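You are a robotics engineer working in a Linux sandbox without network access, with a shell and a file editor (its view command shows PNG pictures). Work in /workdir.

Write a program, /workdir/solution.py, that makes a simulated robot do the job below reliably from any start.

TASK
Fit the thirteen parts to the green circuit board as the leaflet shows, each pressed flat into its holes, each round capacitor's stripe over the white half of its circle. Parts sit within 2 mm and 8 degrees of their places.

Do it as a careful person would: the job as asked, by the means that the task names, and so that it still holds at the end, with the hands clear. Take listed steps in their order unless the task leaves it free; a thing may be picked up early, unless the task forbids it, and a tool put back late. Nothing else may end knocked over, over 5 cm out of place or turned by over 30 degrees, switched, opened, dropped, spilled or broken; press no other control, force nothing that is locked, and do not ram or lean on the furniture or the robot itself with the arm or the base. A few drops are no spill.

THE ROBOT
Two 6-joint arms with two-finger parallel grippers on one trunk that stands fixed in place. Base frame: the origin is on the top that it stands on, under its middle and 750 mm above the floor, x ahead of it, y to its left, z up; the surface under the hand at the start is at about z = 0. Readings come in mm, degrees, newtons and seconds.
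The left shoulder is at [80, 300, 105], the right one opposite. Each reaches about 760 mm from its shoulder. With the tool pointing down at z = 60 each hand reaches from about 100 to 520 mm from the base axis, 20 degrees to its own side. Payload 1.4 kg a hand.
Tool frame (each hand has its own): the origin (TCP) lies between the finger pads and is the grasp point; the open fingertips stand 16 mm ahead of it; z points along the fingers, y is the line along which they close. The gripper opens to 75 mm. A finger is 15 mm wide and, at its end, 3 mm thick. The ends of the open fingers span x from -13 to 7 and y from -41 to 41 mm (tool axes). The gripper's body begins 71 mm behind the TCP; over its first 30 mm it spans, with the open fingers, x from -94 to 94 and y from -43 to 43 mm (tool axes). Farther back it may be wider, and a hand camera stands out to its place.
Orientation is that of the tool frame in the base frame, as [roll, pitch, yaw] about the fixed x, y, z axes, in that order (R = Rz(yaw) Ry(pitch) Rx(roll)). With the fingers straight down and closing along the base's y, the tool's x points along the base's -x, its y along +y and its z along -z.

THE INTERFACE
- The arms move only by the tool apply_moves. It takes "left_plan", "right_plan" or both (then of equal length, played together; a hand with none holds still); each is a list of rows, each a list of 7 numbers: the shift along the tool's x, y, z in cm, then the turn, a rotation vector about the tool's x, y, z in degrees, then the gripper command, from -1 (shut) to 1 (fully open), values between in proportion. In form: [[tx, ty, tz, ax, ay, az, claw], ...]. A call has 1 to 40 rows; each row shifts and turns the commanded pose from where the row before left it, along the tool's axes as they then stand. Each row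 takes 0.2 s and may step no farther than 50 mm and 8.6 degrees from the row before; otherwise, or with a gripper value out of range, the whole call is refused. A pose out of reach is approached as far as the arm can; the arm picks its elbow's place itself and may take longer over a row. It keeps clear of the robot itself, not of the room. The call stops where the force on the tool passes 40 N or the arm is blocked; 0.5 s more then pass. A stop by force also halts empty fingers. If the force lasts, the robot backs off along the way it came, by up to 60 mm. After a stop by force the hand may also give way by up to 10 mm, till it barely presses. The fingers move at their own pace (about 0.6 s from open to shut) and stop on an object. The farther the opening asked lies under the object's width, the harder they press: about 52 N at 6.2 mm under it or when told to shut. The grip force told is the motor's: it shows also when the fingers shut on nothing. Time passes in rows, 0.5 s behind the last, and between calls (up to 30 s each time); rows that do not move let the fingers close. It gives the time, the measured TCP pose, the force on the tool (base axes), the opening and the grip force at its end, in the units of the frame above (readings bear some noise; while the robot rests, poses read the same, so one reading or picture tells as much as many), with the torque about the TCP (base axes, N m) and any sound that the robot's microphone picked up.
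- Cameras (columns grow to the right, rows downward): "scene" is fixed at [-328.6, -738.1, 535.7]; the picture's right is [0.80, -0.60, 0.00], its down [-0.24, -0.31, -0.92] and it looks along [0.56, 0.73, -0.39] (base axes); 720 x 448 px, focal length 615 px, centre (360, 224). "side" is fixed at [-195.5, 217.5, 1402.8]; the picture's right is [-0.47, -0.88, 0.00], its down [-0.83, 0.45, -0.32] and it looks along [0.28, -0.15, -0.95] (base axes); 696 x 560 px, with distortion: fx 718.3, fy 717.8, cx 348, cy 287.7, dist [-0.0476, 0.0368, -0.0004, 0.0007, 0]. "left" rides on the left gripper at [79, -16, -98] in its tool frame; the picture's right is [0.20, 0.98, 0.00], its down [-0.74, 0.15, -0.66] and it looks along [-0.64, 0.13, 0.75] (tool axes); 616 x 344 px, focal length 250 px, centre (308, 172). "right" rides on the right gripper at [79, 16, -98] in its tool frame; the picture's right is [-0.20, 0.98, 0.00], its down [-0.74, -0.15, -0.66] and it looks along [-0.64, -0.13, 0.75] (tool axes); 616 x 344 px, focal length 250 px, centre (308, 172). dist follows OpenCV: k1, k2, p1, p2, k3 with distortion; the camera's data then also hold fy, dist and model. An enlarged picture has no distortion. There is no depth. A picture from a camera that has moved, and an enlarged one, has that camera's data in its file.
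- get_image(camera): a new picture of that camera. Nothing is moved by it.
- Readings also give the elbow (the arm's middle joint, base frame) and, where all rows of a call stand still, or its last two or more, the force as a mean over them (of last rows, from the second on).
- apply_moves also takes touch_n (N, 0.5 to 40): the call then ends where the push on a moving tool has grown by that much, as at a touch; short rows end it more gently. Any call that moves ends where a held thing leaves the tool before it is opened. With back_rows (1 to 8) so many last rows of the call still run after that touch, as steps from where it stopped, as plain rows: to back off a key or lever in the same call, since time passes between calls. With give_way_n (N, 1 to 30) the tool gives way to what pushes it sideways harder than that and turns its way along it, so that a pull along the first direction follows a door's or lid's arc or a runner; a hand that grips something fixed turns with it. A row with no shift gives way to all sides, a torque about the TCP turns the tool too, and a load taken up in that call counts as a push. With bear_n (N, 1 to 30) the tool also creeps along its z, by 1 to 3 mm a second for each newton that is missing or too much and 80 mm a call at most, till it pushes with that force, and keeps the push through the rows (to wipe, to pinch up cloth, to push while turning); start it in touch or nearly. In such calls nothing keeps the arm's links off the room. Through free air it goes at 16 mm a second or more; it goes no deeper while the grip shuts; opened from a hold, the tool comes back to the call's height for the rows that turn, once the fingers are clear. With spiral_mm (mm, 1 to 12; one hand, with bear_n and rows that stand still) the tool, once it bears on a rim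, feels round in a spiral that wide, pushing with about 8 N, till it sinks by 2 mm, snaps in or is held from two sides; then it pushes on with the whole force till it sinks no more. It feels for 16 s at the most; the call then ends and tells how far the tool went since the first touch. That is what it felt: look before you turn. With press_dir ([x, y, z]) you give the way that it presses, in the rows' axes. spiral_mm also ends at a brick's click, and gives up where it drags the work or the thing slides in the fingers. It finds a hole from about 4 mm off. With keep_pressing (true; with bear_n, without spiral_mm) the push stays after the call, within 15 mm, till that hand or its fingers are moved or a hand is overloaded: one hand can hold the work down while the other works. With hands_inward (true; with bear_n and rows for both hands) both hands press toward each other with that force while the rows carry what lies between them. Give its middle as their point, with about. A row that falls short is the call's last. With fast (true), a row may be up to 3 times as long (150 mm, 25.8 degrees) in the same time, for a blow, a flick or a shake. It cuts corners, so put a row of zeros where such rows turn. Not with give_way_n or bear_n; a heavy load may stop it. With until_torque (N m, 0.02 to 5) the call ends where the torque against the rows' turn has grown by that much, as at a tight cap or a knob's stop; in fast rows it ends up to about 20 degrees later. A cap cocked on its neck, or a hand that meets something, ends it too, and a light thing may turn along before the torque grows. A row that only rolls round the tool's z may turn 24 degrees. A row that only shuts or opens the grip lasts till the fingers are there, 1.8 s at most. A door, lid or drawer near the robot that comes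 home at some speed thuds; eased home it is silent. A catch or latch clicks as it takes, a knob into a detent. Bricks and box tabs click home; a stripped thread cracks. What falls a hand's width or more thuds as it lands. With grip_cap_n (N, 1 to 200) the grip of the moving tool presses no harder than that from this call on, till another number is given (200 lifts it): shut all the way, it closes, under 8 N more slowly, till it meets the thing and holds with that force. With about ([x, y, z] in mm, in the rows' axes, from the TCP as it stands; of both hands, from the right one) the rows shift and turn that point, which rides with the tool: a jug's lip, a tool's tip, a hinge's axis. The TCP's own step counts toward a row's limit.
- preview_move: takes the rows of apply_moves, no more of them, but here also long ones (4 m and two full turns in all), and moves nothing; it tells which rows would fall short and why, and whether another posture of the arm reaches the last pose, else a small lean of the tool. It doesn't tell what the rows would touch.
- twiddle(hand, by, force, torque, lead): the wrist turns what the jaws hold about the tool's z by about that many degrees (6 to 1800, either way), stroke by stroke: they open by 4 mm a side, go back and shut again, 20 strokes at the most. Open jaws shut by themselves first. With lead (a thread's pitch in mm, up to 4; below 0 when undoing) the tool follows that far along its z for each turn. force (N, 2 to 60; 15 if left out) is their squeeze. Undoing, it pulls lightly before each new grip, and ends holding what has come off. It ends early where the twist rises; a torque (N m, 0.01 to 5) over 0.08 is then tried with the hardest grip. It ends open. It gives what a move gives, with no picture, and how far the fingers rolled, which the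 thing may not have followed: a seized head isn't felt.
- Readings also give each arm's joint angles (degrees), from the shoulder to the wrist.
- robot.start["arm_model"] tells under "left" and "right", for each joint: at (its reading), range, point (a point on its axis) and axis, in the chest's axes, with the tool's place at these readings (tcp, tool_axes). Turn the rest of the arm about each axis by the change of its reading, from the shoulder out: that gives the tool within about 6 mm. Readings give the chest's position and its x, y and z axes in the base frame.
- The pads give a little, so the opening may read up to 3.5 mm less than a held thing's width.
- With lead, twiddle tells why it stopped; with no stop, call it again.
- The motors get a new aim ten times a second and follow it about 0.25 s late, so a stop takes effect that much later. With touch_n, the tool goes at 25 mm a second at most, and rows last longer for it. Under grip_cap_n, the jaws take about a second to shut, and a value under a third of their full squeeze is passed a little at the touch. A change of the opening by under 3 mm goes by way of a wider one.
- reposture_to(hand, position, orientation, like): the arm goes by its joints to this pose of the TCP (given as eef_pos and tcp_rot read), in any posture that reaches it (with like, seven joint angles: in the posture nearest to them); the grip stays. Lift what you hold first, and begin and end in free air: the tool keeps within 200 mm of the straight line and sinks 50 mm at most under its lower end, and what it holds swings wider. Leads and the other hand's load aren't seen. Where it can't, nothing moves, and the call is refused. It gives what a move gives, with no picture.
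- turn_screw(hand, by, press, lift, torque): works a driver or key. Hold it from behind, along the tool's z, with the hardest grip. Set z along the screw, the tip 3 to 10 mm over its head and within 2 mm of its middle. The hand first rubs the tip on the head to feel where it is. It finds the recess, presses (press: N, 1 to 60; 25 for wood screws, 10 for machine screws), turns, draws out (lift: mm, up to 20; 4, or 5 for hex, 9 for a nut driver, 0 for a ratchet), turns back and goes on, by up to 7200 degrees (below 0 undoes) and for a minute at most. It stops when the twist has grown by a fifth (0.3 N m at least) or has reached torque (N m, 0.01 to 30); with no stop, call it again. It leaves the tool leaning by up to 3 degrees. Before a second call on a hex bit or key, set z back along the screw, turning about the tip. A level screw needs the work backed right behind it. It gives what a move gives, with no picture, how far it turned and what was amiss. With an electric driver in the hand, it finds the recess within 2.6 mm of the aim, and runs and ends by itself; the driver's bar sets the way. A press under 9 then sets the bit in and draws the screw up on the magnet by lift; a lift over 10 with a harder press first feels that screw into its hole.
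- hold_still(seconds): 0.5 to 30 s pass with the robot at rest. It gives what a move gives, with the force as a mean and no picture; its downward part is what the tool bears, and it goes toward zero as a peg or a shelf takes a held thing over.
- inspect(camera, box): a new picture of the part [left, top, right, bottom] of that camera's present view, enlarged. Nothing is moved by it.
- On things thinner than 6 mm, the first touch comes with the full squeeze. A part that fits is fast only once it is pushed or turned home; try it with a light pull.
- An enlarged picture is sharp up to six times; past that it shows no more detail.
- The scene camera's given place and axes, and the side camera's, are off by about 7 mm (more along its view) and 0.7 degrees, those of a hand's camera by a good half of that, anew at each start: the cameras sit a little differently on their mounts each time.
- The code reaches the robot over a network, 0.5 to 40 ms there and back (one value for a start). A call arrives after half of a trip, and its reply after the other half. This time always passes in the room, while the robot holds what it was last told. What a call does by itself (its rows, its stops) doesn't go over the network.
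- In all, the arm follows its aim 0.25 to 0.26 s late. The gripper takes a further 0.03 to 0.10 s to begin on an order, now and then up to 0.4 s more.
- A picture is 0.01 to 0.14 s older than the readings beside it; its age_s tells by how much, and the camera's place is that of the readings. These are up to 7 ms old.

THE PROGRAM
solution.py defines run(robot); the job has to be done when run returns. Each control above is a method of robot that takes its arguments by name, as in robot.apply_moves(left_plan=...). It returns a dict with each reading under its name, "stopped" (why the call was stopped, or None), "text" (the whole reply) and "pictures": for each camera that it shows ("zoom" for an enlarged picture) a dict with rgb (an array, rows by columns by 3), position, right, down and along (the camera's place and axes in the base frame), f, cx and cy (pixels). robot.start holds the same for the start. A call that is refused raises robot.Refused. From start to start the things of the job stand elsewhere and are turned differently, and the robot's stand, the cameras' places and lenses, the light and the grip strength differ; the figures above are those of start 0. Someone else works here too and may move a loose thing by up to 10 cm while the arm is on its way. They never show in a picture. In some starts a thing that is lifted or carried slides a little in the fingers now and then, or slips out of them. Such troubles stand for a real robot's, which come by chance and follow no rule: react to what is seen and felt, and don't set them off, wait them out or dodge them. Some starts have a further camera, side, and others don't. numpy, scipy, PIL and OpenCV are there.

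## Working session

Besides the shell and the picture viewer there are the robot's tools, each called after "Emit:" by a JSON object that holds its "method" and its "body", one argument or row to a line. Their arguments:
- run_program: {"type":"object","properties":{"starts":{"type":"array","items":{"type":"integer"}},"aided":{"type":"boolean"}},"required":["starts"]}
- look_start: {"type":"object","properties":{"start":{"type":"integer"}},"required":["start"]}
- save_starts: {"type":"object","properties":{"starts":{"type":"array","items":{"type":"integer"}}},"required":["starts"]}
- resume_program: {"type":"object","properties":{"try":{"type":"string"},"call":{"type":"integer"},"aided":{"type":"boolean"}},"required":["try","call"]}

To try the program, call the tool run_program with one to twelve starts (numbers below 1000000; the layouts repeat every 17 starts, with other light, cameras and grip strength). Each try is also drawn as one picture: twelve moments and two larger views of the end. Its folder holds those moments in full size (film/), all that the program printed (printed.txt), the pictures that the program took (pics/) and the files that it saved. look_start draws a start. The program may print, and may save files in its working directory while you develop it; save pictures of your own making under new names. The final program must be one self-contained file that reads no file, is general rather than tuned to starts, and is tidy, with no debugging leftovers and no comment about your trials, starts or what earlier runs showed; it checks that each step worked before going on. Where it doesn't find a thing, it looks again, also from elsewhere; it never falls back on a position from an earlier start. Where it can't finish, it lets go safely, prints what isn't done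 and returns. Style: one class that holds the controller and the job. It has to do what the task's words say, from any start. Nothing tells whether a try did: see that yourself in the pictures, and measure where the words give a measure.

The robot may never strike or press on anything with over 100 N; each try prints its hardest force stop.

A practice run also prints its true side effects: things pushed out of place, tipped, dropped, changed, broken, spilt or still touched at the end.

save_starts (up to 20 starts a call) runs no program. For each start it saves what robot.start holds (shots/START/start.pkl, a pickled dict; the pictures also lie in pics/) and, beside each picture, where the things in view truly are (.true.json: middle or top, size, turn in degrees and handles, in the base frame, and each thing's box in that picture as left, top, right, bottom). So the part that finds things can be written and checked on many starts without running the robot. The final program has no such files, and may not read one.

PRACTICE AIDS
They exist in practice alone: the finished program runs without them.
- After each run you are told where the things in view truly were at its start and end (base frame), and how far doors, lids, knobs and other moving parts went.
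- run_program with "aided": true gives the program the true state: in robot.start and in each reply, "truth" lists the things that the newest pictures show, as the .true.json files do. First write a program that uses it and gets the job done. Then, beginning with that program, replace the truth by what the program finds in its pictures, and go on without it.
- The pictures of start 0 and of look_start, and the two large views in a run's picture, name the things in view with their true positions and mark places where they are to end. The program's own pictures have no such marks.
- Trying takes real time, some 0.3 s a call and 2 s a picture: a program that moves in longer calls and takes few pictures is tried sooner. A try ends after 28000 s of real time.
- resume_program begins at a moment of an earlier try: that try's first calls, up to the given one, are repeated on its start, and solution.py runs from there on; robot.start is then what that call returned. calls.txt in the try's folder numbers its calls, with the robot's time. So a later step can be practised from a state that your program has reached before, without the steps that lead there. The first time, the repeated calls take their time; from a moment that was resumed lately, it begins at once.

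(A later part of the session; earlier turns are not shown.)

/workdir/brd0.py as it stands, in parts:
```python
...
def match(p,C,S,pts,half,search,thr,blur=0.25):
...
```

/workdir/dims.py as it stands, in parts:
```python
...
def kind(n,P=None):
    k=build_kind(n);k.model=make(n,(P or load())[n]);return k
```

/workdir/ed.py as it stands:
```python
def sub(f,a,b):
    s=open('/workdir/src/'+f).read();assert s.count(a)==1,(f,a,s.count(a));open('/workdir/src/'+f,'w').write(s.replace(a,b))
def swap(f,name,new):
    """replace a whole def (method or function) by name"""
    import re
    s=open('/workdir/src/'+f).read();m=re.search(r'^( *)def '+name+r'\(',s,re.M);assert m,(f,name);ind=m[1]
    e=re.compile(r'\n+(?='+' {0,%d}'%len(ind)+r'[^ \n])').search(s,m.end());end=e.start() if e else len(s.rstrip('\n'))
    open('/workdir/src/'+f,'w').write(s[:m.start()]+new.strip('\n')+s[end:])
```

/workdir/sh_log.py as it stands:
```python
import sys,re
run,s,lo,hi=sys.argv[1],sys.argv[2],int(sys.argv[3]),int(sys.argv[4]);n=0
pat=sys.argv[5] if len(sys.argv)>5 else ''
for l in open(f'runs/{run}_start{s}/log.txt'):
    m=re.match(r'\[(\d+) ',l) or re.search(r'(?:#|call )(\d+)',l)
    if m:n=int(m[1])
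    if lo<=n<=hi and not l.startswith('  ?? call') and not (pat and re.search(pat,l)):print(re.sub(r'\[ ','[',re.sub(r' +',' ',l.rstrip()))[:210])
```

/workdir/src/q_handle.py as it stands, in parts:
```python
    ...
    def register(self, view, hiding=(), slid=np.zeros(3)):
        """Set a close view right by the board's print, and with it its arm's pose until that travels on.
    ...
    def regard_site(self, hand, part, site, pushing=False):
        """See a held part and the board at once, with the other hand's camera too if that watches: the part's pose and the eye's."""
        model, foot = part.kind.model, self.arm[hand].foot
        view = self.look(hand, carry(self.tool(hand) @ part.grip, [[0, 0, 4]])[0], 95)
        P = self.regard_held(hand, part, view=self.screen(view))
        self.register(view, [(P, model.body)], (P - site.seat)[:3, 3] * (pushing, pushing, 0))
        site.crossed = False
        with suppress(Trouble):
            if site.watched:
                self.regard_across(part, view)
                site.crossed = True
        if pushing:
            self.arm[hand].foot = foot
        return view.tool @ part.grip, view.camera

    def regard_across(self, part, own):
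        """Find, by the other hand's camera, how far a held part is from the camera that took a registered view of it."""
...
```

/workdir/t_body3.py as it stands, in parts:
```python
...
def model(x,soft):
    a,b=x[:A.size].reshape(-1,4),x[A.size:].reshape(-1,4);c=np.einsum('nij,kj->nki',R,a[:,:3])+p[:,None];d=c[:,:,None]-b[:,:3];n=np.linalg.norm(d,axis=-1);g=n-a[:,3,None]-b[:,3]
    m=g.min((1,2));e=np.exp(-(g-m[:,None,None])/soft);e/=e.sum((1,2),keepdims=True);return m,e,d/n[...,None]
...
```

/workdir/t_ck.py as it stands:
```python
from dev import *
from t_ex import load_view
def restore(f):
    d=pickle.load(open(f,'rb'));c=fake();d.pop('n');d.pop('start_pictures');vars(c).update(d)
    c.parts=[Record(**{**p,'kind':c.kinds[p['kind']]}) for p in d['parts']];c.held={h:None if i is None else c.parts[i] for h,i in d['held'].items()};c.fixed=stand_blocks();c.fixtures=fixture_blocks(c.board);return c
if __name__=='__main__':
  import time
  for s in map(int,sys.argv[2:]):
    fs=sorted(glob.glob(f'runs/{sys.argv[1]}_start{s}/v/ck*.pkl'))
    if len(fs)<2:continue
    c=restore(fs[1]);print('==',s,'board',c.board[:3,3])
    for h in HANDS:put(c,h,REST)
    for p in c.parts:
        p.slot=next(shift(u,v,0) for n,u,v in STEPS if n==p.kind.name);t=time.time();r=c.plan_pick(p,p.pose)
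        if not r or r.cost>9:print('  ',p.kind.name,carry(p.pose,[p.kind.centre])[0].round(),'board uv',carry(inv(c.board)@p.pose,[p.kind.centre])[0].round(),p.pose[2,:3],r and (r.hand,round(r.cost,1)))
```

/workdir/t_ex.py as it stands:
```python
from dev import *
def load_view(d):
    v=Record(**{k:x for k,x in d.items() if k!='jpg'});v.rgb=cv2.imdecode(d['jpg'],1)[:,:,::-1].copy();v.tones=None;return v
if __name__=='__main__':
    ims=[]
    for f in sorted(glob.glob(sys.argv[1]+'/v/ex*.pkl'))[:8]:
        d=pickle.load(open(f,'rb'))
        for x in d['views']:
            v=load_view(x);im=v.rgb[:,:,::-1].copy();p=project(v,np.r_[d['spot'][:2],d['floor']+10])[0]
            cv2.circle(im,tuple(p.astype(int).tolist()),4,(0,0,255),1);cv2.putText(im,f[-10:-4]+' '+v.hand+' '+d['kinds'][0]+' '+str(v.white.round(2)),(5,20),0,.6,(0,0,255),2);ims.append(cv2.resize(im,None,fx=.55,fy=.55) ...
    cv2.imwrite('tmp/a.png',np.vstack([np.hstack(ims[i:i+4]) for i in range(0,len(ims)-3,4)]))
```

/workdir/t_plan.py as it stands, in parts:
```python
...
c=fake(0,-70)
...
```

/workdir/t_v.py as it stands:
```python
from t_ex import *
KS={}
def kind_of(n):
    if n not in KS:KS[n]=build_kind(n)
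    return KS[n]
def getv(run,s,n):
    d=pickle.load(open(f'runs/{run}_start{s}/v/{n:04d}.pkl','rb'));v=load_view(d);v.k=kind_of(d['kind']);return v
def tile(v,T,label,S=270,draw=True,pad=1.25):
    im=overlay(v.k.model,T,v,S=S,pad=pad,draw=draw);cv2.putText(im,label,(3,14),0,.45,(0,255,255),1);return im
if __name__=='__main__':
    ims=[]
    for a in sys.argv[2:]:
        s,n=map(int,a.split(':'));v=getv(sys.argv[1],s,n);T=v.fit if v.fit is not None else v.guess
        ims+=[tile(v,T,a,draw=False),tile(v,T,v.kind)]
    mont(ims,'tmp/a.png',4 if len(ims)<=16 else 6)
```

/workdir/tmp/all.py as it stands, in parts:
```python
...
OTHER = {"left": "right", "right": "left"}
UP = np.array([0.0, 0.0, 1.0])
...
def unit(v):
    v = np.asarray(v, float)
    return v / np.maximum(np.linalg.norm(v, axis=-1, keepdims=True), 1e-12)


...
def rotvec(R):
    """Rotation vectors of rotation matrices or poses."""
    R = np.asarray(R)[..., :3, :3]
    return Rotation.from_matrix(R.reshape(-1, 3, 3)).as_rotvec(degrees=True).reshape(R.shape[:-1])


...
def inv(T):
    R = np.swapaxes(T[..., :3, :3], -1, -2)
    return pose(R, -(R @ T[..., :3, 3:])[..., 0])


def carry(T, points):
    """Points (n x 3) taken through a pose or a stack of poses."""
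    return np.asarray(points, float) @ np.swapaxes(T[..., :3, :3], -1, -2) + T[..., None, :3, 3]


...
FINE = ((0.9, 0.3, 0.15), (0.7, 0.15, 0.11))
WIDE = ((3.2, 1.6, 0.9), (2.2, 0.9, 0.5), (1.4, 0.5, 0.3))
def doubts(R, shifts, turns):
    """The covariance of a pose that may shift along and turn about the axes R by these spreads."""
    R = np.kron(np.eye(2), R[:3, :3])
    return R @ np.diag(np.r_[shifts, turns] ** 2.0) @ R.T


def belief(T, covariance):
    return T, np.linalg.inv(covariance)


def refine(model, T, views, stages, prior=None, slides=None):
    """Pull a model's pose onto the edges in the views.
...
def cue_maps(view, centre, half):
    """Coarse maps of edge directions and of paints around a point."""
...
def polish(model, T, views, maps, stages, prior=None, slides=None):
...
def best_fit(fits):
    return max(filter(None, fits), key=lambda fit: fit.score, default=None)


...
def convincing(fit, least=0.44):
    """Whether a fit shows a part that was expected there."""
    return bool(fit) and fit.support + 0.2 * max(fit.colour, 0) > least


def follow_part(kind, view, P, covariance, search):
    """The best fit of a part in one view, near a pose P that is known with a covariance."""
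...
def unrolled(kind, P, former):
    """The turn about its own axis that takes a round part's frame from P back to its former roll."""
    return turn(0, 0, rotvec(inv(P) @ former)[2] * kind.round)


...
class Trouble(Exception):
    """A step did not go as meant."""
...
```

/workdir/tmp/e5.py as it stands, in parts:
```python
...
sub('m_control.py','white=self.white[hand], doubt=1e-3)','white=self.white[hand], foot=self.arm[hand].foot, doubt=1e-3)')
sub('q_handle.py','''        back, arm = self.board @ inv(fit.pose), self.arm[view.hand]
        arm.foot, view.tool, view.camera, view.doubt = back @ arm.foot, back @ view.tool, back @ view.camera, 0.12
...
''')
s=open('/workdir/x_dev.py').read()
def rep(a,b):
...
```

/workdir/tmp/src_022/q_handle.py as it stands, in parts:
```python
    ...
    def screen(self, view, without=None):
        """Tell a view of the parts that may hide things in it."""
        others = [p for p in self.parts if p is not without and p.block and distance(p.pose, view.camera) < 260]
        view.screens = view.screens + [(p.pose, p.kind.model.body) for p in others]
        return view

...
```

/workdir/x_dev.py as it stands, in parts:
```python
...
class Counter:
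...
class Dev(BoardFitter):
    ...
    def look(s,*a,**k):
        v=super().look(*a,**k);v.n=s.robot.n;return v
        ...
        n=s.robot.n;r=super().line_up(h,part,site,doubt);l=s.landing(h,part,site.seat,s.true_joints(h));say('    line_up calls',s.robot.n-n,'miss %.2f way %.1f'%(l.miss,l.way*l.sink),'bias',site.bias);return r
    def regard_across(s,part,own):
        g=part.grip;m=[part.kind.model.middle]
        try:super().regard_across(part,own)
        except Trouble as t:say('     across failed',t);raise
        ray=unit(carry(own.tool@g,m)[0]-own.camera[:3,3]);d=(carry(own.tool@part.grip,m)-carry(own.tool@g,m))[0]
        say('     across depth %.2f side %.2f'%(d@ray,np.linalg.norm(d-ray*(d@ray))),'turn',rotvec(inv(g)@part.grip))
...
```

```bash
cd /workdir; export OMP_NUM_THREADS=1; cat > t_ac2.py <<'E'
from t_ck import *
from t_v import getv,tile
import re
def pairs(run,s):
    fits=[]
    for l in open(f'runs/{run}_start{s}/log.txt'):
        m=re.search(r'#(\d+) fit ',l)
        if m:fits.append(int(m[1]))
        if 'across depth' in l or ('across failed the' in l and 'side' in l):yield fits[-1]
def old(kind,views,P,former,ray):
    cov=doubts(P,(.3,.3,.3),(1.2,1.2,1.2+5*kind.round));cov[:3,:3]+=9*np.outer(ray,ray)
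    first=follow_part(kind,views[1],P,cov,5)
    return first and refine(kind.model,first.pose,views,FINE,belief(P,cov))
def new(kind,views,P,former,ray):
    middle=carry(P,[kind.model.middle])[0]
    cov=doubts(views[0].tool,(.8,.8,.8),(1.5,4,1.5));cov[:3,:3]+=9*np.outer(ray,ray);cov[3:,3:]+=25*kind.round*np.outer(P[:3,2],P[:3,2])
    first=follow_part(kind,views[1],P,cov,5)
    maps=[cue_maps(v,middle,kind.model.radius+8) for v in views]
    return best_fit(polish(kind.model,T,views,maps,st+FINE,belief(P,cov),np.zeros((2,2))) for T,st in ((first.pose if first else P,FINE[:1]),(former,FINE[:1]),(former,WIDE[1:])))
def side_sup(kind,v,T):
    f=refine(kind.model,T,[v],FINE[1:],belief(T,doubts(T,(.01,)*3,(.01,)*3)));return f.support if f else 0
if __name__=='__main__':
  run=sys.argv[1];only=sys.argv[2]
  for s in map(int,sys.argv[3:]):
    cks=sorted(glob.glob(f'runs/{run}_start{s}/v/ck*.pkl'));c=None
    for n in pairs(run,s):
        try:a,b=getv(run,s,n-1),getv(run,s,n)
        except FileNotFoundError:continue
        if only!='all' and a.kind.split()[0] not in only:continue
        f=[x for x in cks if int(x[-8:-4])<n][-1]
        if c is None or c.f!=f:c=restore(f);c.f=f
        k=a.k;grip=inv(a.tool)@a.fit;former=inv(a.tool)@a.guess
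        T=b.guess@inv(grip);a.camera=T@inv(a.tool)@a.camera;a.screens=[(T,a.screens[0][1])]+a.screens[1:];a.tool=T;a.doubt=.12
        P=b.guess;ray=unit(carry(P,[k.model.middle])[0]-a.camera[:3,3]);o,w=old(k,[a,b],P,T@former,ray),new(k,[a,b],P,T@former,ray)
        if not(o and w):print(s,n,'none');continue
        d=(carry(inv(o.pose)@w.pose,k.tips)-k.tips).mean(0)
        print(s,n,k.name,'old %.2f %.2f new %.2f %.2f col %.2f'%(o.support,side_sup(k,b,o.pose),w.support,side_sup(k,b,w.pose),w.colour),'tips moved',d,'turn',rotvec(inv(o.pose)@w.pose).round(1),flush=True)
E
python3 t_ac2.py 029 terminal 176; python3 t_ac2.py 029 inlet 181 | head -30
```

```text
176 348 terminal old 0.57 0.60 new 0.57 0.60 col 0.69 tips moved [ 0.01 -0.01  0.01] turn [-0.  -0.  -0.1]
176 360 terminal old 0.50 0.46 new 0.56 0.64 col 0.75 tips moved [1.65 0.64 0.03] turn [ 1.6 -4.5 -0.7]
176 364 terminal old 0.61 0.68 new 0.61 0.68 col 0.72 tips moved [-0.01 -0.    0.01] turn [-0.   0.1 -0. ]
176 368 terminal old 0.42 0.44 new 0.53 0.63 col 0.74 tips moved [ 1.24 -0.01  0.1 ] turn [-0.2 -3.8 -1. ]
176 372 terminal old 0.39 0.27 new 0.56 0.61 col 0.73 tips moved [2.42 0.64 0.44] turn [ 1.8 -7.4 -0.6]
176 376 terminal old 0.36 0.25 new 0.38 0.30 col 0.60 tips moved [ 2.52 -0.24  1.77] turn [ -1.4 -11.   -0.2]
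176 380 terminal old 0.38 0.25 new 0.38 0.27 col 0.44 tips moved [-0.1   0.06  0.05] turn [0.2 0.2 0.1]
176 384 terminal old 0.37 0.31 new 0.38 0.30 col 0.56 tips moved [-0.   -0.01 -0.02] turn [ 0. -0. -0.]
176 389 terminal old 0.54 0.57 new 0.60 0.66 col 0.69 tips moved [ 1.    0.08 -0.13] turn [-0.  -3.4 -0.1]
176 393 terminal old 0.58 0.67 new 0.58 0.67 col 0.73 tips moved [-0.02 -0.   -0.  ] turn [-0.   0.  -0.1]
176 397 terminal old 0.44 0.32 new 0.60 0.66 col 0.71 tips moved [2.27 0.44 0.17] turn [ 1.1 -6.6  0. ]
176 401 terminal old 0.61 0.65 new 0.61 0.65 col 0.74 tips moved [-0.01 -0.03  0.01] turn [-0.1  0.  -0.1]
176 407 terminal old 0.56 0.57 new 0.58 0.68 col 0.72 tips moved [ 1.13  0.63 -0.06] turn [ 1.6 -3.4 -0. ]
176 413 terminal old 0.59 0.68 new 0.59 0.68 col 0.72 tips moved [-0.02  0.01 -0.  ] turn [-0.   0.1 -0.1]
176 419 terminal old 0.58 0.55 new 0.58 0.55 col 0.72 tips moved [-0.03 -0.07  0.03] turn [-0.2  0.  -0.1]
176 427 terminal old 0.38 0.24 new 0.58 0.64 col 0.73 tips moved [3.4  0.28 0.33] turn [  0.5 -10.7  -2. ]
176 433 terminal old 0.36 0.26 new 0.61 0.71 col 0.70 tips moved [3.91 0.88 0.61] turn [  2.2 -12.4  -0.9]
176 437 terminal old 0.46 0.31 new 0.46 0.31 col 0.63 tips moved [ 0.02 -0.01  0.01] turn [-0.1 -0.2 -0. ]
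176 440 terminal old 0.50 0.41 new 0.50 0.41 col 0.58 tips moved [ 0.01  0.   -0.  ] turn [-0.  -0.1  0.1]
176 443 terminal old 0.51 0.41 new 0.51 0.41 col 0.58 tips moved [-0.    0.01 -0.01] turn [ 0. -0.  0.]
181 586 inlet old 0.51 0.53 new 0.51 0.54 col 0.31 tips moved [0.03 0.01 0.01] turn [ 0.  -0.1 -0. ]
181 592 inlet old 0.51 0.57 new 0.51 0.57 col 0.25 tips moved [ 0.02  0.13 -0.01] turn [ 0.3 -0.  -0.3]
181 596 inlet old 0.52 0.52 new 0.52 0.52 col 0.24 tips moved [-0.01  0.03  0.01] turn [0.1 0.  0. ]
181 599 inlet old 0.46 0.49 new 0.49 0.50 col 0.18 tips moved [1.4  0.1  0.49] turn [ 0.4 -3.7  0.1]
181 604 inlet old 0.50 0.48 new 0.50 0.48 col 0.45 tips moved [-0.    0.03 -0.  ] turn [ 0.1  0.  -0. ]
181 610 inlet old 0.50 0.56 new 0.51 0.58 col 0.25 tips moved [-0.55 -0.07  0.07] turn [-0.1  3.5  0.3]
181 614 inlet old 0.53 0.53 new 0.53 0.53 col 0.20 tips moved [-0.01  0.02 -0.01] turn [ 0.  0. -0.]
181 617 inlet old 0.43 0.44 new 0.48 0.47 col 0.18 tips moved [1.27 0.19 0.58] turn [ 0.7 -3.5  0.4]
181 622 inlet old 0.51 0.49 new 0.51 0.49 col 0.49 tips moved [-0.02  0.01 -0.02] turn [-0.   0.1 -0.1]
181 630 inlet old 0.48 0.54 new 0.49 0.53 col 0.20 tips moved [-0.18  0.08 -0.09] turn [ 0.1  0.6 -0.3]
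181 634 inlet old 0.51 0.49 new 0.51 0.49 col 0.15 tips moved [-0.01  0.02 -0.  ] turn [ 0.  0. -0.]
181 637 inlet old 0.45 0.46 new 0.49 0.41 col 0.19 tips moved [-0.09  0.12  0.38] turn [ 0.6 -0.2  0.7]
181 642 inlet old 0.52 0.51 new 0.52 0.50 col 0.47 tips moved [0.   0.01 0.  ] turn [-0.  0. -0.]
181 646 inlet old 0.51 0.54 new 0.51 0.54 col 0.24 tips moved [0.04 0.04 0.02] turn [ 0.1 -0.1 -0. ]
181 650 inlet old 0.51 0.48 new 0.52 0.48 col 0.16 tips moved [ 0.    0.05 -0.02] turn [0.1 0.  0. ]
181 653 inlet old 0.53 0.50 new 0.53 0.50 col 0.20 tips moved [ 0.05  0.07 -0.01] turn [ 0.1 -0.1  0. ]
181 659 inlet old 0.52 0.51 new 0.52 0.52 col 0.42 tips moved [-0.01  0.   -0.02] turn [-0.   0.1 -0. ]
181 671 inlet old 0.54 0.56 new 0.55 0.56 col 0.27 tips moved [-0.03 -0.   -0.03] turn [-0.   0.2 -0. ]
181 676 inlet old 0.53 0.55 new 0.53 0.54 col 0.15 tips moved [0.01 0.02 0.  ] turn [ 0. -0. -0.]
181 679 inlet old 0.57 0.59 new 0.57 0.59 col 0.17 tips moved [ 0.01  0.02 -0.  ] turn [ 0. -0. -0.]
181 684 inlet old 0.49 0.46 new 0.48 0.45 col 0.41 tips moved [-0.04  0.03 -0.05] turn [ 0.   0.2 -0. ]
181 696 inlet old 0.51 0.53 new 0.51 0.52 col 0.23 tips moved [-0.02 -0.   -0.04] turn [-0.1  0.2 -0.1]
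181 700 inlet old 0.48 0.53 new 0.48 0.52 col 0.25 tips moved [-0.07  0.06 -0.04] turn [ 0.1  0.2 -0.2]
181 704 inlet old 0.53 0.55 new 0.54 0.55 col 0.13 tips moved [0.01 0.   0.  ] turn [ 0. -0.  0.]
181 707 inlet old 0.57 0.56 new 0.52 0.52 col 0.20 tips moved [1.5  0.02 0.11] turn [-0.1 -3.7 -0.4]
181 712 inlet old 0.51 0.50 new 0.51 0.50 col 0.37 tips moved [-0.01  0.02 -0.  ] turn [ 0.  0. -0.]
181 718 inlet old 0.50 0.50 new 0.51 0.50 col 0.24 tips moved [-0.15 -0.01 -0.13] turn [-0.1  0.7 -0.1]
181 722 inlet old 0.53 0.56 new 0.53 0.56 col 0.11 tips moved [0.   0.01 0.  ] turn [ 0. -0. -0.]
181 725 inlet old 0.58 0.57 new 0.58 0.57 col 0.17 tips moved [0.01 0.03 0.  ] turn [ 0.1 -0.  -0. ]
181 731 inlet old 0.51 0.49 new 0.51 0.49 col 0.46 tips moved [-0.01  0.   -0.01] turn [-0.   0.1  0. ]Traceback (most recent call last):
  File "/workdir/t_ac2.py", line 37, in <module>
    print(s,n,k.name,'old %.2f %.2f new %.2f %.2f col %.2f'%(o.support,side_sup(k,b,o.pose),w.support,side_sup(k,b,w.pose),w.colour),'tips moved',d,'turn',rotvec(inv(o.pose)@w.pose).round(1),flush=True)
    ~~~~~^^^^^^^^^^^^^^^^^^^^^^^^^^^^^^^^^^^^^^^^^^^^^^^^^^^^^^^^^^^^^^^^^^^^^^^^^^^^^^^^^^^^^^^^^^^^^^^^^^^^^^^^^^^^^^^^^^^^^^^^^^^^^^^^^^^^^^^^^^^^^^^^^^^^^^^^^^^^^^^^^^^^^^^^^^^^^^^^^^^^^^^^^^^^^^^^^
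BrokenPipeError: [Errno 32] Broken pipe
Exception ignored on flushing sys.stdout:
BrokenPipeError: [Errno 32] Broken pipe
```

```bash
cd /workdir; export OMP_NUM_THREADS=1; python3 - <<'E'
from ed import *
sub('q_handle.py','''        model, foot = part.kind.model, self.arm[hand].foot
''','''        model, foot, former = part.kind.model, self.arm[hand].foot, part.grip
''')
sub('q_handle.py','self.regard_across(part, view)','self.regard_across(part, view, former)')
swap('q_handle.py','regard_across','''    def regard_across(self, part, own, former):
        """Settle how a part lies in the fingers, by a registered view of its own hand's and one of the other hand's."""
        kind, P = part.kind, own.tool @ part.grip
        middle = carry(P, [kind.model.middle])[0]
        side = self.look(OTHER[own.hand], middle - 8 * UP, 105)
        self.register(side, [(P, kind.model.body)])
        views = [self.screen(own), self.screen(side)]
        ray = unit(middle - own.camera[:3, 3])
        covariance = doubts(own.tool, (0.8, 0.8, 0.8), (1.5, 4, 1.5))
        covariance[:3, :3] += 9 * np.outer(ray, ray)
        covariance[3:, 3:] += 25 * kind.round * np.outer(P[:3, 2], P[:3, 2])
        first = follow_part(kind, views[1], P, covariance, 5)
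        starts = (first.pose if first else P, FINE[:1]), (own.tool @ former, FINE[:1]), (own.tool @ former, WIDE[1:])
        maps = [cue_maps(view, middle, kind.model.radius + 8) for view in views]
        fit = best_fit(polish(kind.model, T, views, maps, stages + FINE, belief(P, covariance), np.zeros((2, 2))) for T, stages in starts)
        if not (first and convincing(fit, 0.47)):
            raise Trouble(f"the {kind.name} doesn't show from the side")
        part.grip = inv(own.tool) @ fit.pose @ unrolled(kind, fit.pose, P)''')
s=open('x_dev.py').read().replace('def regard_across(s,part,own):','def regard_across(s,part,own,former):').replace('super().regard_across(part,own)','super().regard_across(part,own,former)');open('x_dev.py','w').write(s)
E
python3 sh_log.py 029 181 566 800 'fit|trail|across|land|board|lookouts|measure' | head -60; echo; grep -n "varistor" runs/029_start84/log.txt | head -12 | cut -c1-170
```

```text
[566 611s cpu 48] FAILED terminal
[566 611s cpu 48] ========= inlet
 plan left cost 0.1 at [238. 513. 8.] up [0.33 -0.01 0.94] tip [-2.7 0. 3.7] lean 9 open 38
[566 611s cpu 49] pick
 grasp opening 23.2 of 24.0 force 50
[576 626s cpu 50] insert left tip [-4.1 -0.4 3.5] z [-0.18 -0.02 -0.98]
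 line_up calls 6 miss 0.46 way 3.7 bias [-0.02 0.01 -0.01 -0.01 -0.1 0.08]
 press 5.0 kin [-0.42 -1.62 0.51] [0.84 0.11 0.67] F [1.6, -2.5, 6.2]
 seat: off [-0.71 -0.01 0.07] turn [-0.08 3.79 0.06] unsure 0.3 HOME
 press 14.0 kin [0.07 -1.25 -0.06] [1.34 0.02 0.09] F [0.5, -2.0, 14.0]
 seat: off [-1.63 -0.04 -0.24] turn [-0.11 4.17 -0.24] unsure 0.3 out
 line_up calls 6 miss 0.29 way 5.3 bias [0.03 -0.14 0.19 -0.12 0.11 -0.18]
 press 5.0 kin [0.12 -1.48 1.1 ] [1.01 0.37 -0.53] F [1.0, -2.2, 6.9]
 seat: off [-0.85 0.01 0.1 ] turn [0.01 4.58 -0.22] unsure 0.3 deep
 press 14.0 kin [0.18 -0.81 0.51] [1.24 0.11 0.12] F [1.5, -2.7, 14.2]
 seat: off [-1.52 -0.2 -0.33] turn [-1.06 4.01 -0.45] unsure 0.3 out
 line_up calls 8 miss 0.55 way 4.1 bias [-0.07 -0.09 0.13 -0.1 0.21 -0.03]
 press 5.0 kin [0.22 -0.68 1.36] [-0.21 0.71 -0.28] F [0.6, 0.1, 6.1]
 seat: off [-0.66 0.16 0.06] turn [-0.17 3.47 -0.14] unsure 0.3 HOME
 press 14.0 kin [0.36 -0.21 0.7 ] [0.69 0.05 0.3 ] F [0.1, -3.2, 15.4]
 seat: off [-1.59 0.14 -0.33] turn [-0.37 4. -0.55] unsure 0.3 out
 line_up calls 4 miss 0.49 way 5.4 bias [-0.05 0.08 0.16 -0.2 0.19 -0.14]
 press 5.0 kin [0.54 -1.35 0.85] [0.28 0.84 -0.53] F [1.4, -1.2, 6.7]
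 seat: off [-0.79 0.04 0.21] turn [-0.39 4.19 -0.1 ] unsure 0.3 deep
 press 14.0 kin [0.12 -0.71 0.57] [1.19 -0.1 0.09] F [0.9, -2.5, 13.7]
 seat: off [-1.55 0.05 0.16] turn [-0.01 3.31 -0.08] unsure 0.3 out
 line_up calls 12 miss 0.65 way 4.4 bias [0.15 -0.09 0.21 -0.02 0.26 -0.1 ]
 !! call 673 heard snap
 press 5.0 kin [0.35 -1.46 0.71] [1.11 0.19 -0.42] F [1.4, -1.6, 6.2]
 !! call 674 heard pop
 press 14.0 kin [0.33 -1.56 1.12] [0.84 0.14 -0.19] F [-0.6, -2.4, 15.7]
 seat: off [-0.66 0.09 0.15] turn [0.06 3.35 0.08] unsure 0.3 HOME
 press 23.0 kin [-0.01 -1.5 1.01] [1.1 -0.52 0.26] F [-0.8, -1.6, 24.3]
 seat: off [-1.7 0.04 -0.01] turn [0.19 4.05 -0.04] unsure 0.3 out
 line_up calls 16 miss 0.53 way 4.6 bias [-0.06 0.06 0.02 -0.04 0.28 -0.2 ]
 press 5.0 kin [0.24 -0.63 0.99] [-0.49 -0.01 0.12] F [-0.1, -0.7, 6.5]
 seat: off [-0.5 0.07 0.07] turn [0.2 2.4 -0.19] unsure 0.3 HOME
 press 14.0 kin [-0.39 -0.88 0.47] [1.04 -0.43 0.17] F [0.7, -2.6, 15.7]
 seat: off [-1.79 0.07 -0.04] turn [0.41 4.65 0.11] unsure 0.3 out
 line_up calls 6 miss 0.52 way 4.8 bias [0.04 -0.09 0.1 -0.01 -0.1 0.08]
 press 5.0 kin [0.16 -1.39 0.03] [0.86 0.15 0.01] F [1.3, -2.5, 5.5]
 seat: off [-0.73 0.25 0.06] turn [0.15 3.8 0. ] unsure 0.3 HOME
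 press 14.0 kin [-0.24 -0.67 0.04] [1.28 -0.07 0.42] F [-0.5, -1.6, 15.3]
 seat: off [-1.64 0.21 -0.01] turn [0.06 3.99 0.14] unsure 0.3 out
 line_up calls 12 miss 0.36 way 4.4 bias [-0.09 0.17 -0.04 -0.03 0.13 -0.06]
 press 5.0 kin [0.02 -0.9 0.16] [0.87 0.19 -0.13] F [1.1, -2.7, 7.0]
 seat: off [-0.44 0.14 -0.09] turn [0.34 2.08 -0.36] unsure 0.3 HOME
 !! call 748 heard pop
 press 14.0 kin [-0.16 -0.86 0.54] [0.93 -0.15 0.17] F [0.7, -2.9, 14.2]
 seat: off [-0.25 0.15 -0.08] turn [0.18 0.97 -0.24] unsure 0.3 HOME
 press 23.0 kin [-0.52 -1.52 0.72] [0.6 -0.3 -0.2] F [0.2, -1.7, 24.5]
 seat: off [-1.77 0.17 -0.13] turn [0.41 4.5 -0.11] unsure 0.3 out
 TROUBLE Trouble the inlet did not go into its holes @ ['advance', 'bring', 'bring', 'insert', 'insert']
[756 790s cpu 63] present left
 PRESENTED turn [179.17 0.28 7.01]
[765 807s cpu 64] put_down left
[779 831s cpu 65] examine [139. -22. 8.] inlet [135. -19. 8.] up [0.33 0. 0.94] sup 0.61 col 0.81 score 209 lead 19.5
 plan right cost 2.5 at [135. -19. 10.] up [0.33 0. 0.94] tip [-1.3 0. 5.3] lean 11 open 38
[779 831s cpu 65] pick
 grasp opening 23.0 of 24.0 force 50

8:[245 261s cpu 21] examine [204. 784.   0.] varistor [201. 783.   3.] up [-1.   -0.02  0.01] sup 0.72 col 0.97 score 194 lead 39.4
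241:[921 936s cpu 68] ========= varistor
252:  TROUBLE NoWay the varistor has left the left fingers @ ['advance', 'bring', 'bring', 'put_down', 'put_down', 'approach', 'travel', 'run_along']
258:[986 1032s cpu 76] examine [357. 160.   0.] varistor [356. 163.  17.] up [ 1.  0. -0.] sup 0.70 col 0.76 score 175 lead 27.0
267:[1007 1056s cpu 77] examine [147.   7.   5.] varistor [146.  10.   4.] up [ 1.    0.01 -0.01] sup 0.76 col 0.81 score 194 lead 33.8
337:[1148 1200s cpu 83] FAILED varistor
398:[1322 1334s cpu 87] ========= varistor
427:[1408 1400s cpu 89] FAILED varistor
583:[1818 1794s cpu 105] ========= varistor
612:[1905 1859s cpu 107] FAILED varistor
773:[2319 2217s cpu 121] ========= varistor
802:[2406 2282s cpu 122] FAILED varistor
```

```bash
cd /workdir; export OMP_NUM_THREADS=1; python3 t_v.py 029 181:591 181:592 181:595 181:596 181:598 181:599 181:675 181:676; python3 sh_log.py 029 181 576 600 'trail|land|board|lookouts|measure' | head -30
```

```text
 #576 fit [-0.08 0.26 0.15 -1.26 0. 1.39] sup 0.71 col 0.92 len 165 swell -0.3
[576 626s cpu 50] insert left tip [-4.1 -0.4 3.5] z [-0.18 -0.02 -0.98]
 #580 fit [-0.04 0.35 -0.06 -1.7 0.04 1.25] sup 0.53 col 0.67 len 164 swell -0.8
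 #582 fit [0.05 0.31 0.01 -1.49 0.54 1.44] sup 0.52 col 0.76 len 164 swell -0.8
 #585 fit [0.01 0.42 -0.04 -1.87 -0.51 1.19] sup 0.52 col 0.78 len 165 swell -0.6
 #586 fit [-0.28 -1.2 -0.62 -0.68 1.21 -1.26] sup 0.58 col -0.24 len 187 swell -0.6
 across depth -1.40 side 0.09 turn [0.43 -1.07 0.07]
 #591 fit [0.02 -0.07 0.05 -0.46 1.03 1.21] sup 0.48 col 0.76 len 168 swell -0.8
 #592 fit [0.01 -0.45 -0.1 1.68 -0.55 -0.64] sup 0.57 col -0.49 len 168 swell 0.1
 across depth -0.32 side 0.23 turn [1.52 0.04 0.69]
 line_up calls 6 miss 0.46 way 3.7 bias [-0.02 0.01 -0.01 -0.01 -0.1 0.08]
 press 5.0 kin [-0.42 -1.62 0.51] [0.84 0.11 0.67] F [1.6, -2.5, 6.2]
 #595 fit [0.39 0.1 0.26 -0.96 2.78 1.06] sup 0.54 col 0.77 len 168 swell 0.1
 #596 fit [0.22 0.6 0.46 0.71 0.46 -0.83] sup 0.50 col -0.78 len 130 swell -0.3
 across depth 0.71 side 0.12 turn [1.03 0.11 0.29]
 seat: off [-0.71 -0.01 0.07] turn [-0.08 3.79 0.06] unsure 0.3 HOME
 press 14.0 kin [0.07 -1.25 -0.06] [1.34 0.02 0.09] F [0.5, -2.0, 14.0]
 #598 fit [0.44 0.13 0.22 -0.55 2.63 1.17] sup 0.57 col 0.76 len 167 swell 2.8
 #599 fit [0.1 -0.12 0.1 0.75 0.75 -1.05] sup 0.49 col -0.50 len 190 swell -0.1
 across depth -0.21 side 0.21 turn [1.22 0.08 0.24]
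 seat: off [-1.63 -0.04 -0.24] turn [-0.11 4.17 -0.24] unsure 0.3 out
```

View /workdir/tmp/a.png

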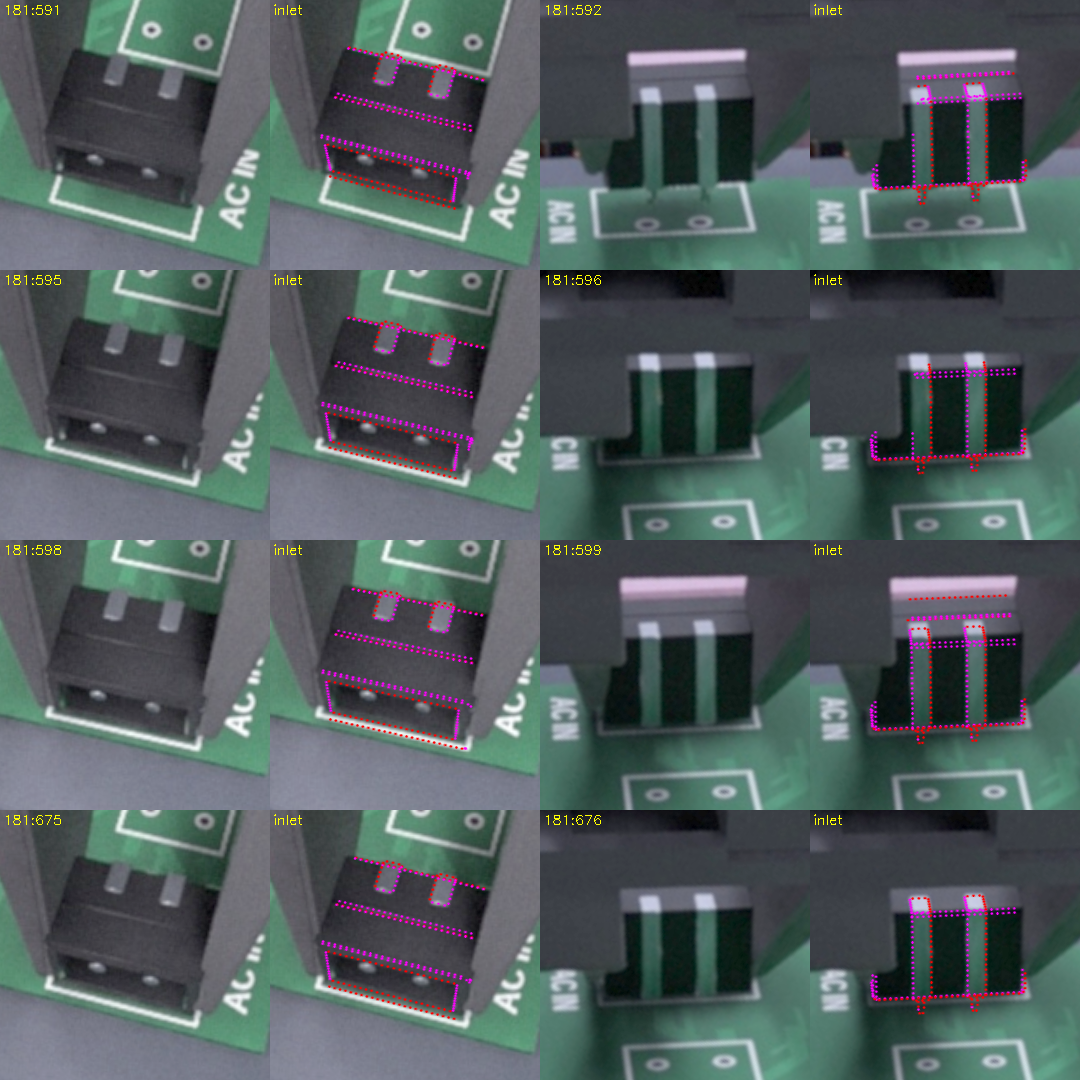

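```bash
cd /workdir; cat > t_sn.py <<'E'
import re,glob,sys,collections
C=collections.Counter();X=collections.defaultdict(list)
for run in sys.argv[1:]:
  for f in glob.glob(f'runs/{run}_start*/log.txt'):
    s=f.split('start')[1].split('/')[0];cur=None;n=0
    for l in open(f):
        m=re.match(r'\[(\d+) ',l)
        if m:n=m[1]
        if '=========' in l:kind=l.split('= ')[-1].split()[0]
        if cur is not None and (m or 'line_up' in l or 'TROUBLE' in l):
            k=' '.join(cur)+(' |retry' if 'line_up' in l else ' |trouble' if 'TROUBLE' in l else '');C[k]+=1;X[k].append(f'{s}:{kind}@{n}');cur=None
        if 'line_up' in l:cur=[]
        elif cur is not None:
            if 'heard' in l:cur.append(l.split('heard ')[1].strip())
            m=re.match(r' +press (\d+)',l)
            if m:cur.append(m[1])
            if 'seat: off' in l:cur.append(l.split()[-1])
for k,v in C.most_common():print(v,k,X[k][:4] if v<9 else '')
E
python3 t_sn.py 027 029
```

```text
Traceback (most recent call last):
  File "/workdir/t_sn.py", line 14, in <module>
    if 'heard' in l:cur.append(l.split('heard ')[1].strip())
                               ~~~~~~~~~~~~~~~~~^^^
IndexError: list index out of range
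```

```bash
cd /workdir && ls && wc -l src/*.py
```

```text
__pycache__
ba0.py
brd0.py
build.py
dev.py
devcal.py
dims.py
ed.py
fing.py
fing2.py
fr.py
ho.py
hyst.py
kfit.py
kfit2.py
kin.py
log.txt
mont.py
moves.pkl
opt.json
optdim.py
pics
por.py
prep8.py
rig.py
runs
sh_log.py
shots
solution.py
src
src_bak_0515
src_bak_run027
src_bak_run029
start0
t_ac.py
t_ac2.py
t_area.py
t_bo.py
t_board.py
t_body.py
t_body2.py
t_body3.py
t_body4.py
t_body5.py
t_cal.py
t_cal10.py
t_cal11.py
t_cal2.py
t_cal3.py
t_cal4.py
t_cal5.py
t_cal6.py
t_cal7.py
t_cal8.py
t_cal9.py
t_ck.py
t_dg.py
t_dk.py
t_dk2.py
t_dr.py
t_e2.py
t_e3.py
t_ex.py
t_fit.py
t_fr.py
t_fr2.py
t_fr3.py
t_fr4.py
t_g1.py
t_g2.py
t_g3.py
t_g4.py
t_g5.py
t_gap.py
t_id.py
t_ins.py
t_ins1.py
t_ins2.py
t_lf0.py
t_lf1.py
t_lo.py
t_m2.py
t_m3.py
t_mem.py
t_mv.py
t_ol.py
t_pl2.py
t_pl3.py
t_plan.py
t_prof.py
t_q.py
t_ro.py
t_ro2.py
t_ro3.py
t_ro4.py
t_sil.py
t_sn.py
t_st.py
t_stat.py
t_sum.py
t_sum2.py
t_sv.py
t_sv2.py
t_sv3.py
t_sv4.py
t_sv5.py
t_sv6.py
t_sv7.py
t_v.py
t_w.py
t_x1.py
t_x2.py
tmp
truth.py
v
views.py
vis0.py
x_cal.py
x_dev.py
x_dock.py
x_ins.py
x_prev.py
x_prev2.py
x_pull.py
x_stair.py
x_stiff.py
   191 src/a_geom.py
   104 src/b_shapes.py
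   141 src/c_parts.py
   161 src/d_fit.py
   266 src/e_search.py
   109 src/f_board.py
   141 src/g_space.py
    72 src/h_errors.py
   119 src/i_grasps.py
   140 src/j_bench.py
   377 src/m_control.py
    53 src/n_calibrate.py
   157 src/o_survey.py
   182 src/p_plan.py
   483 src/q_handle.py
   153 src/r_job.py
  2849 total
```

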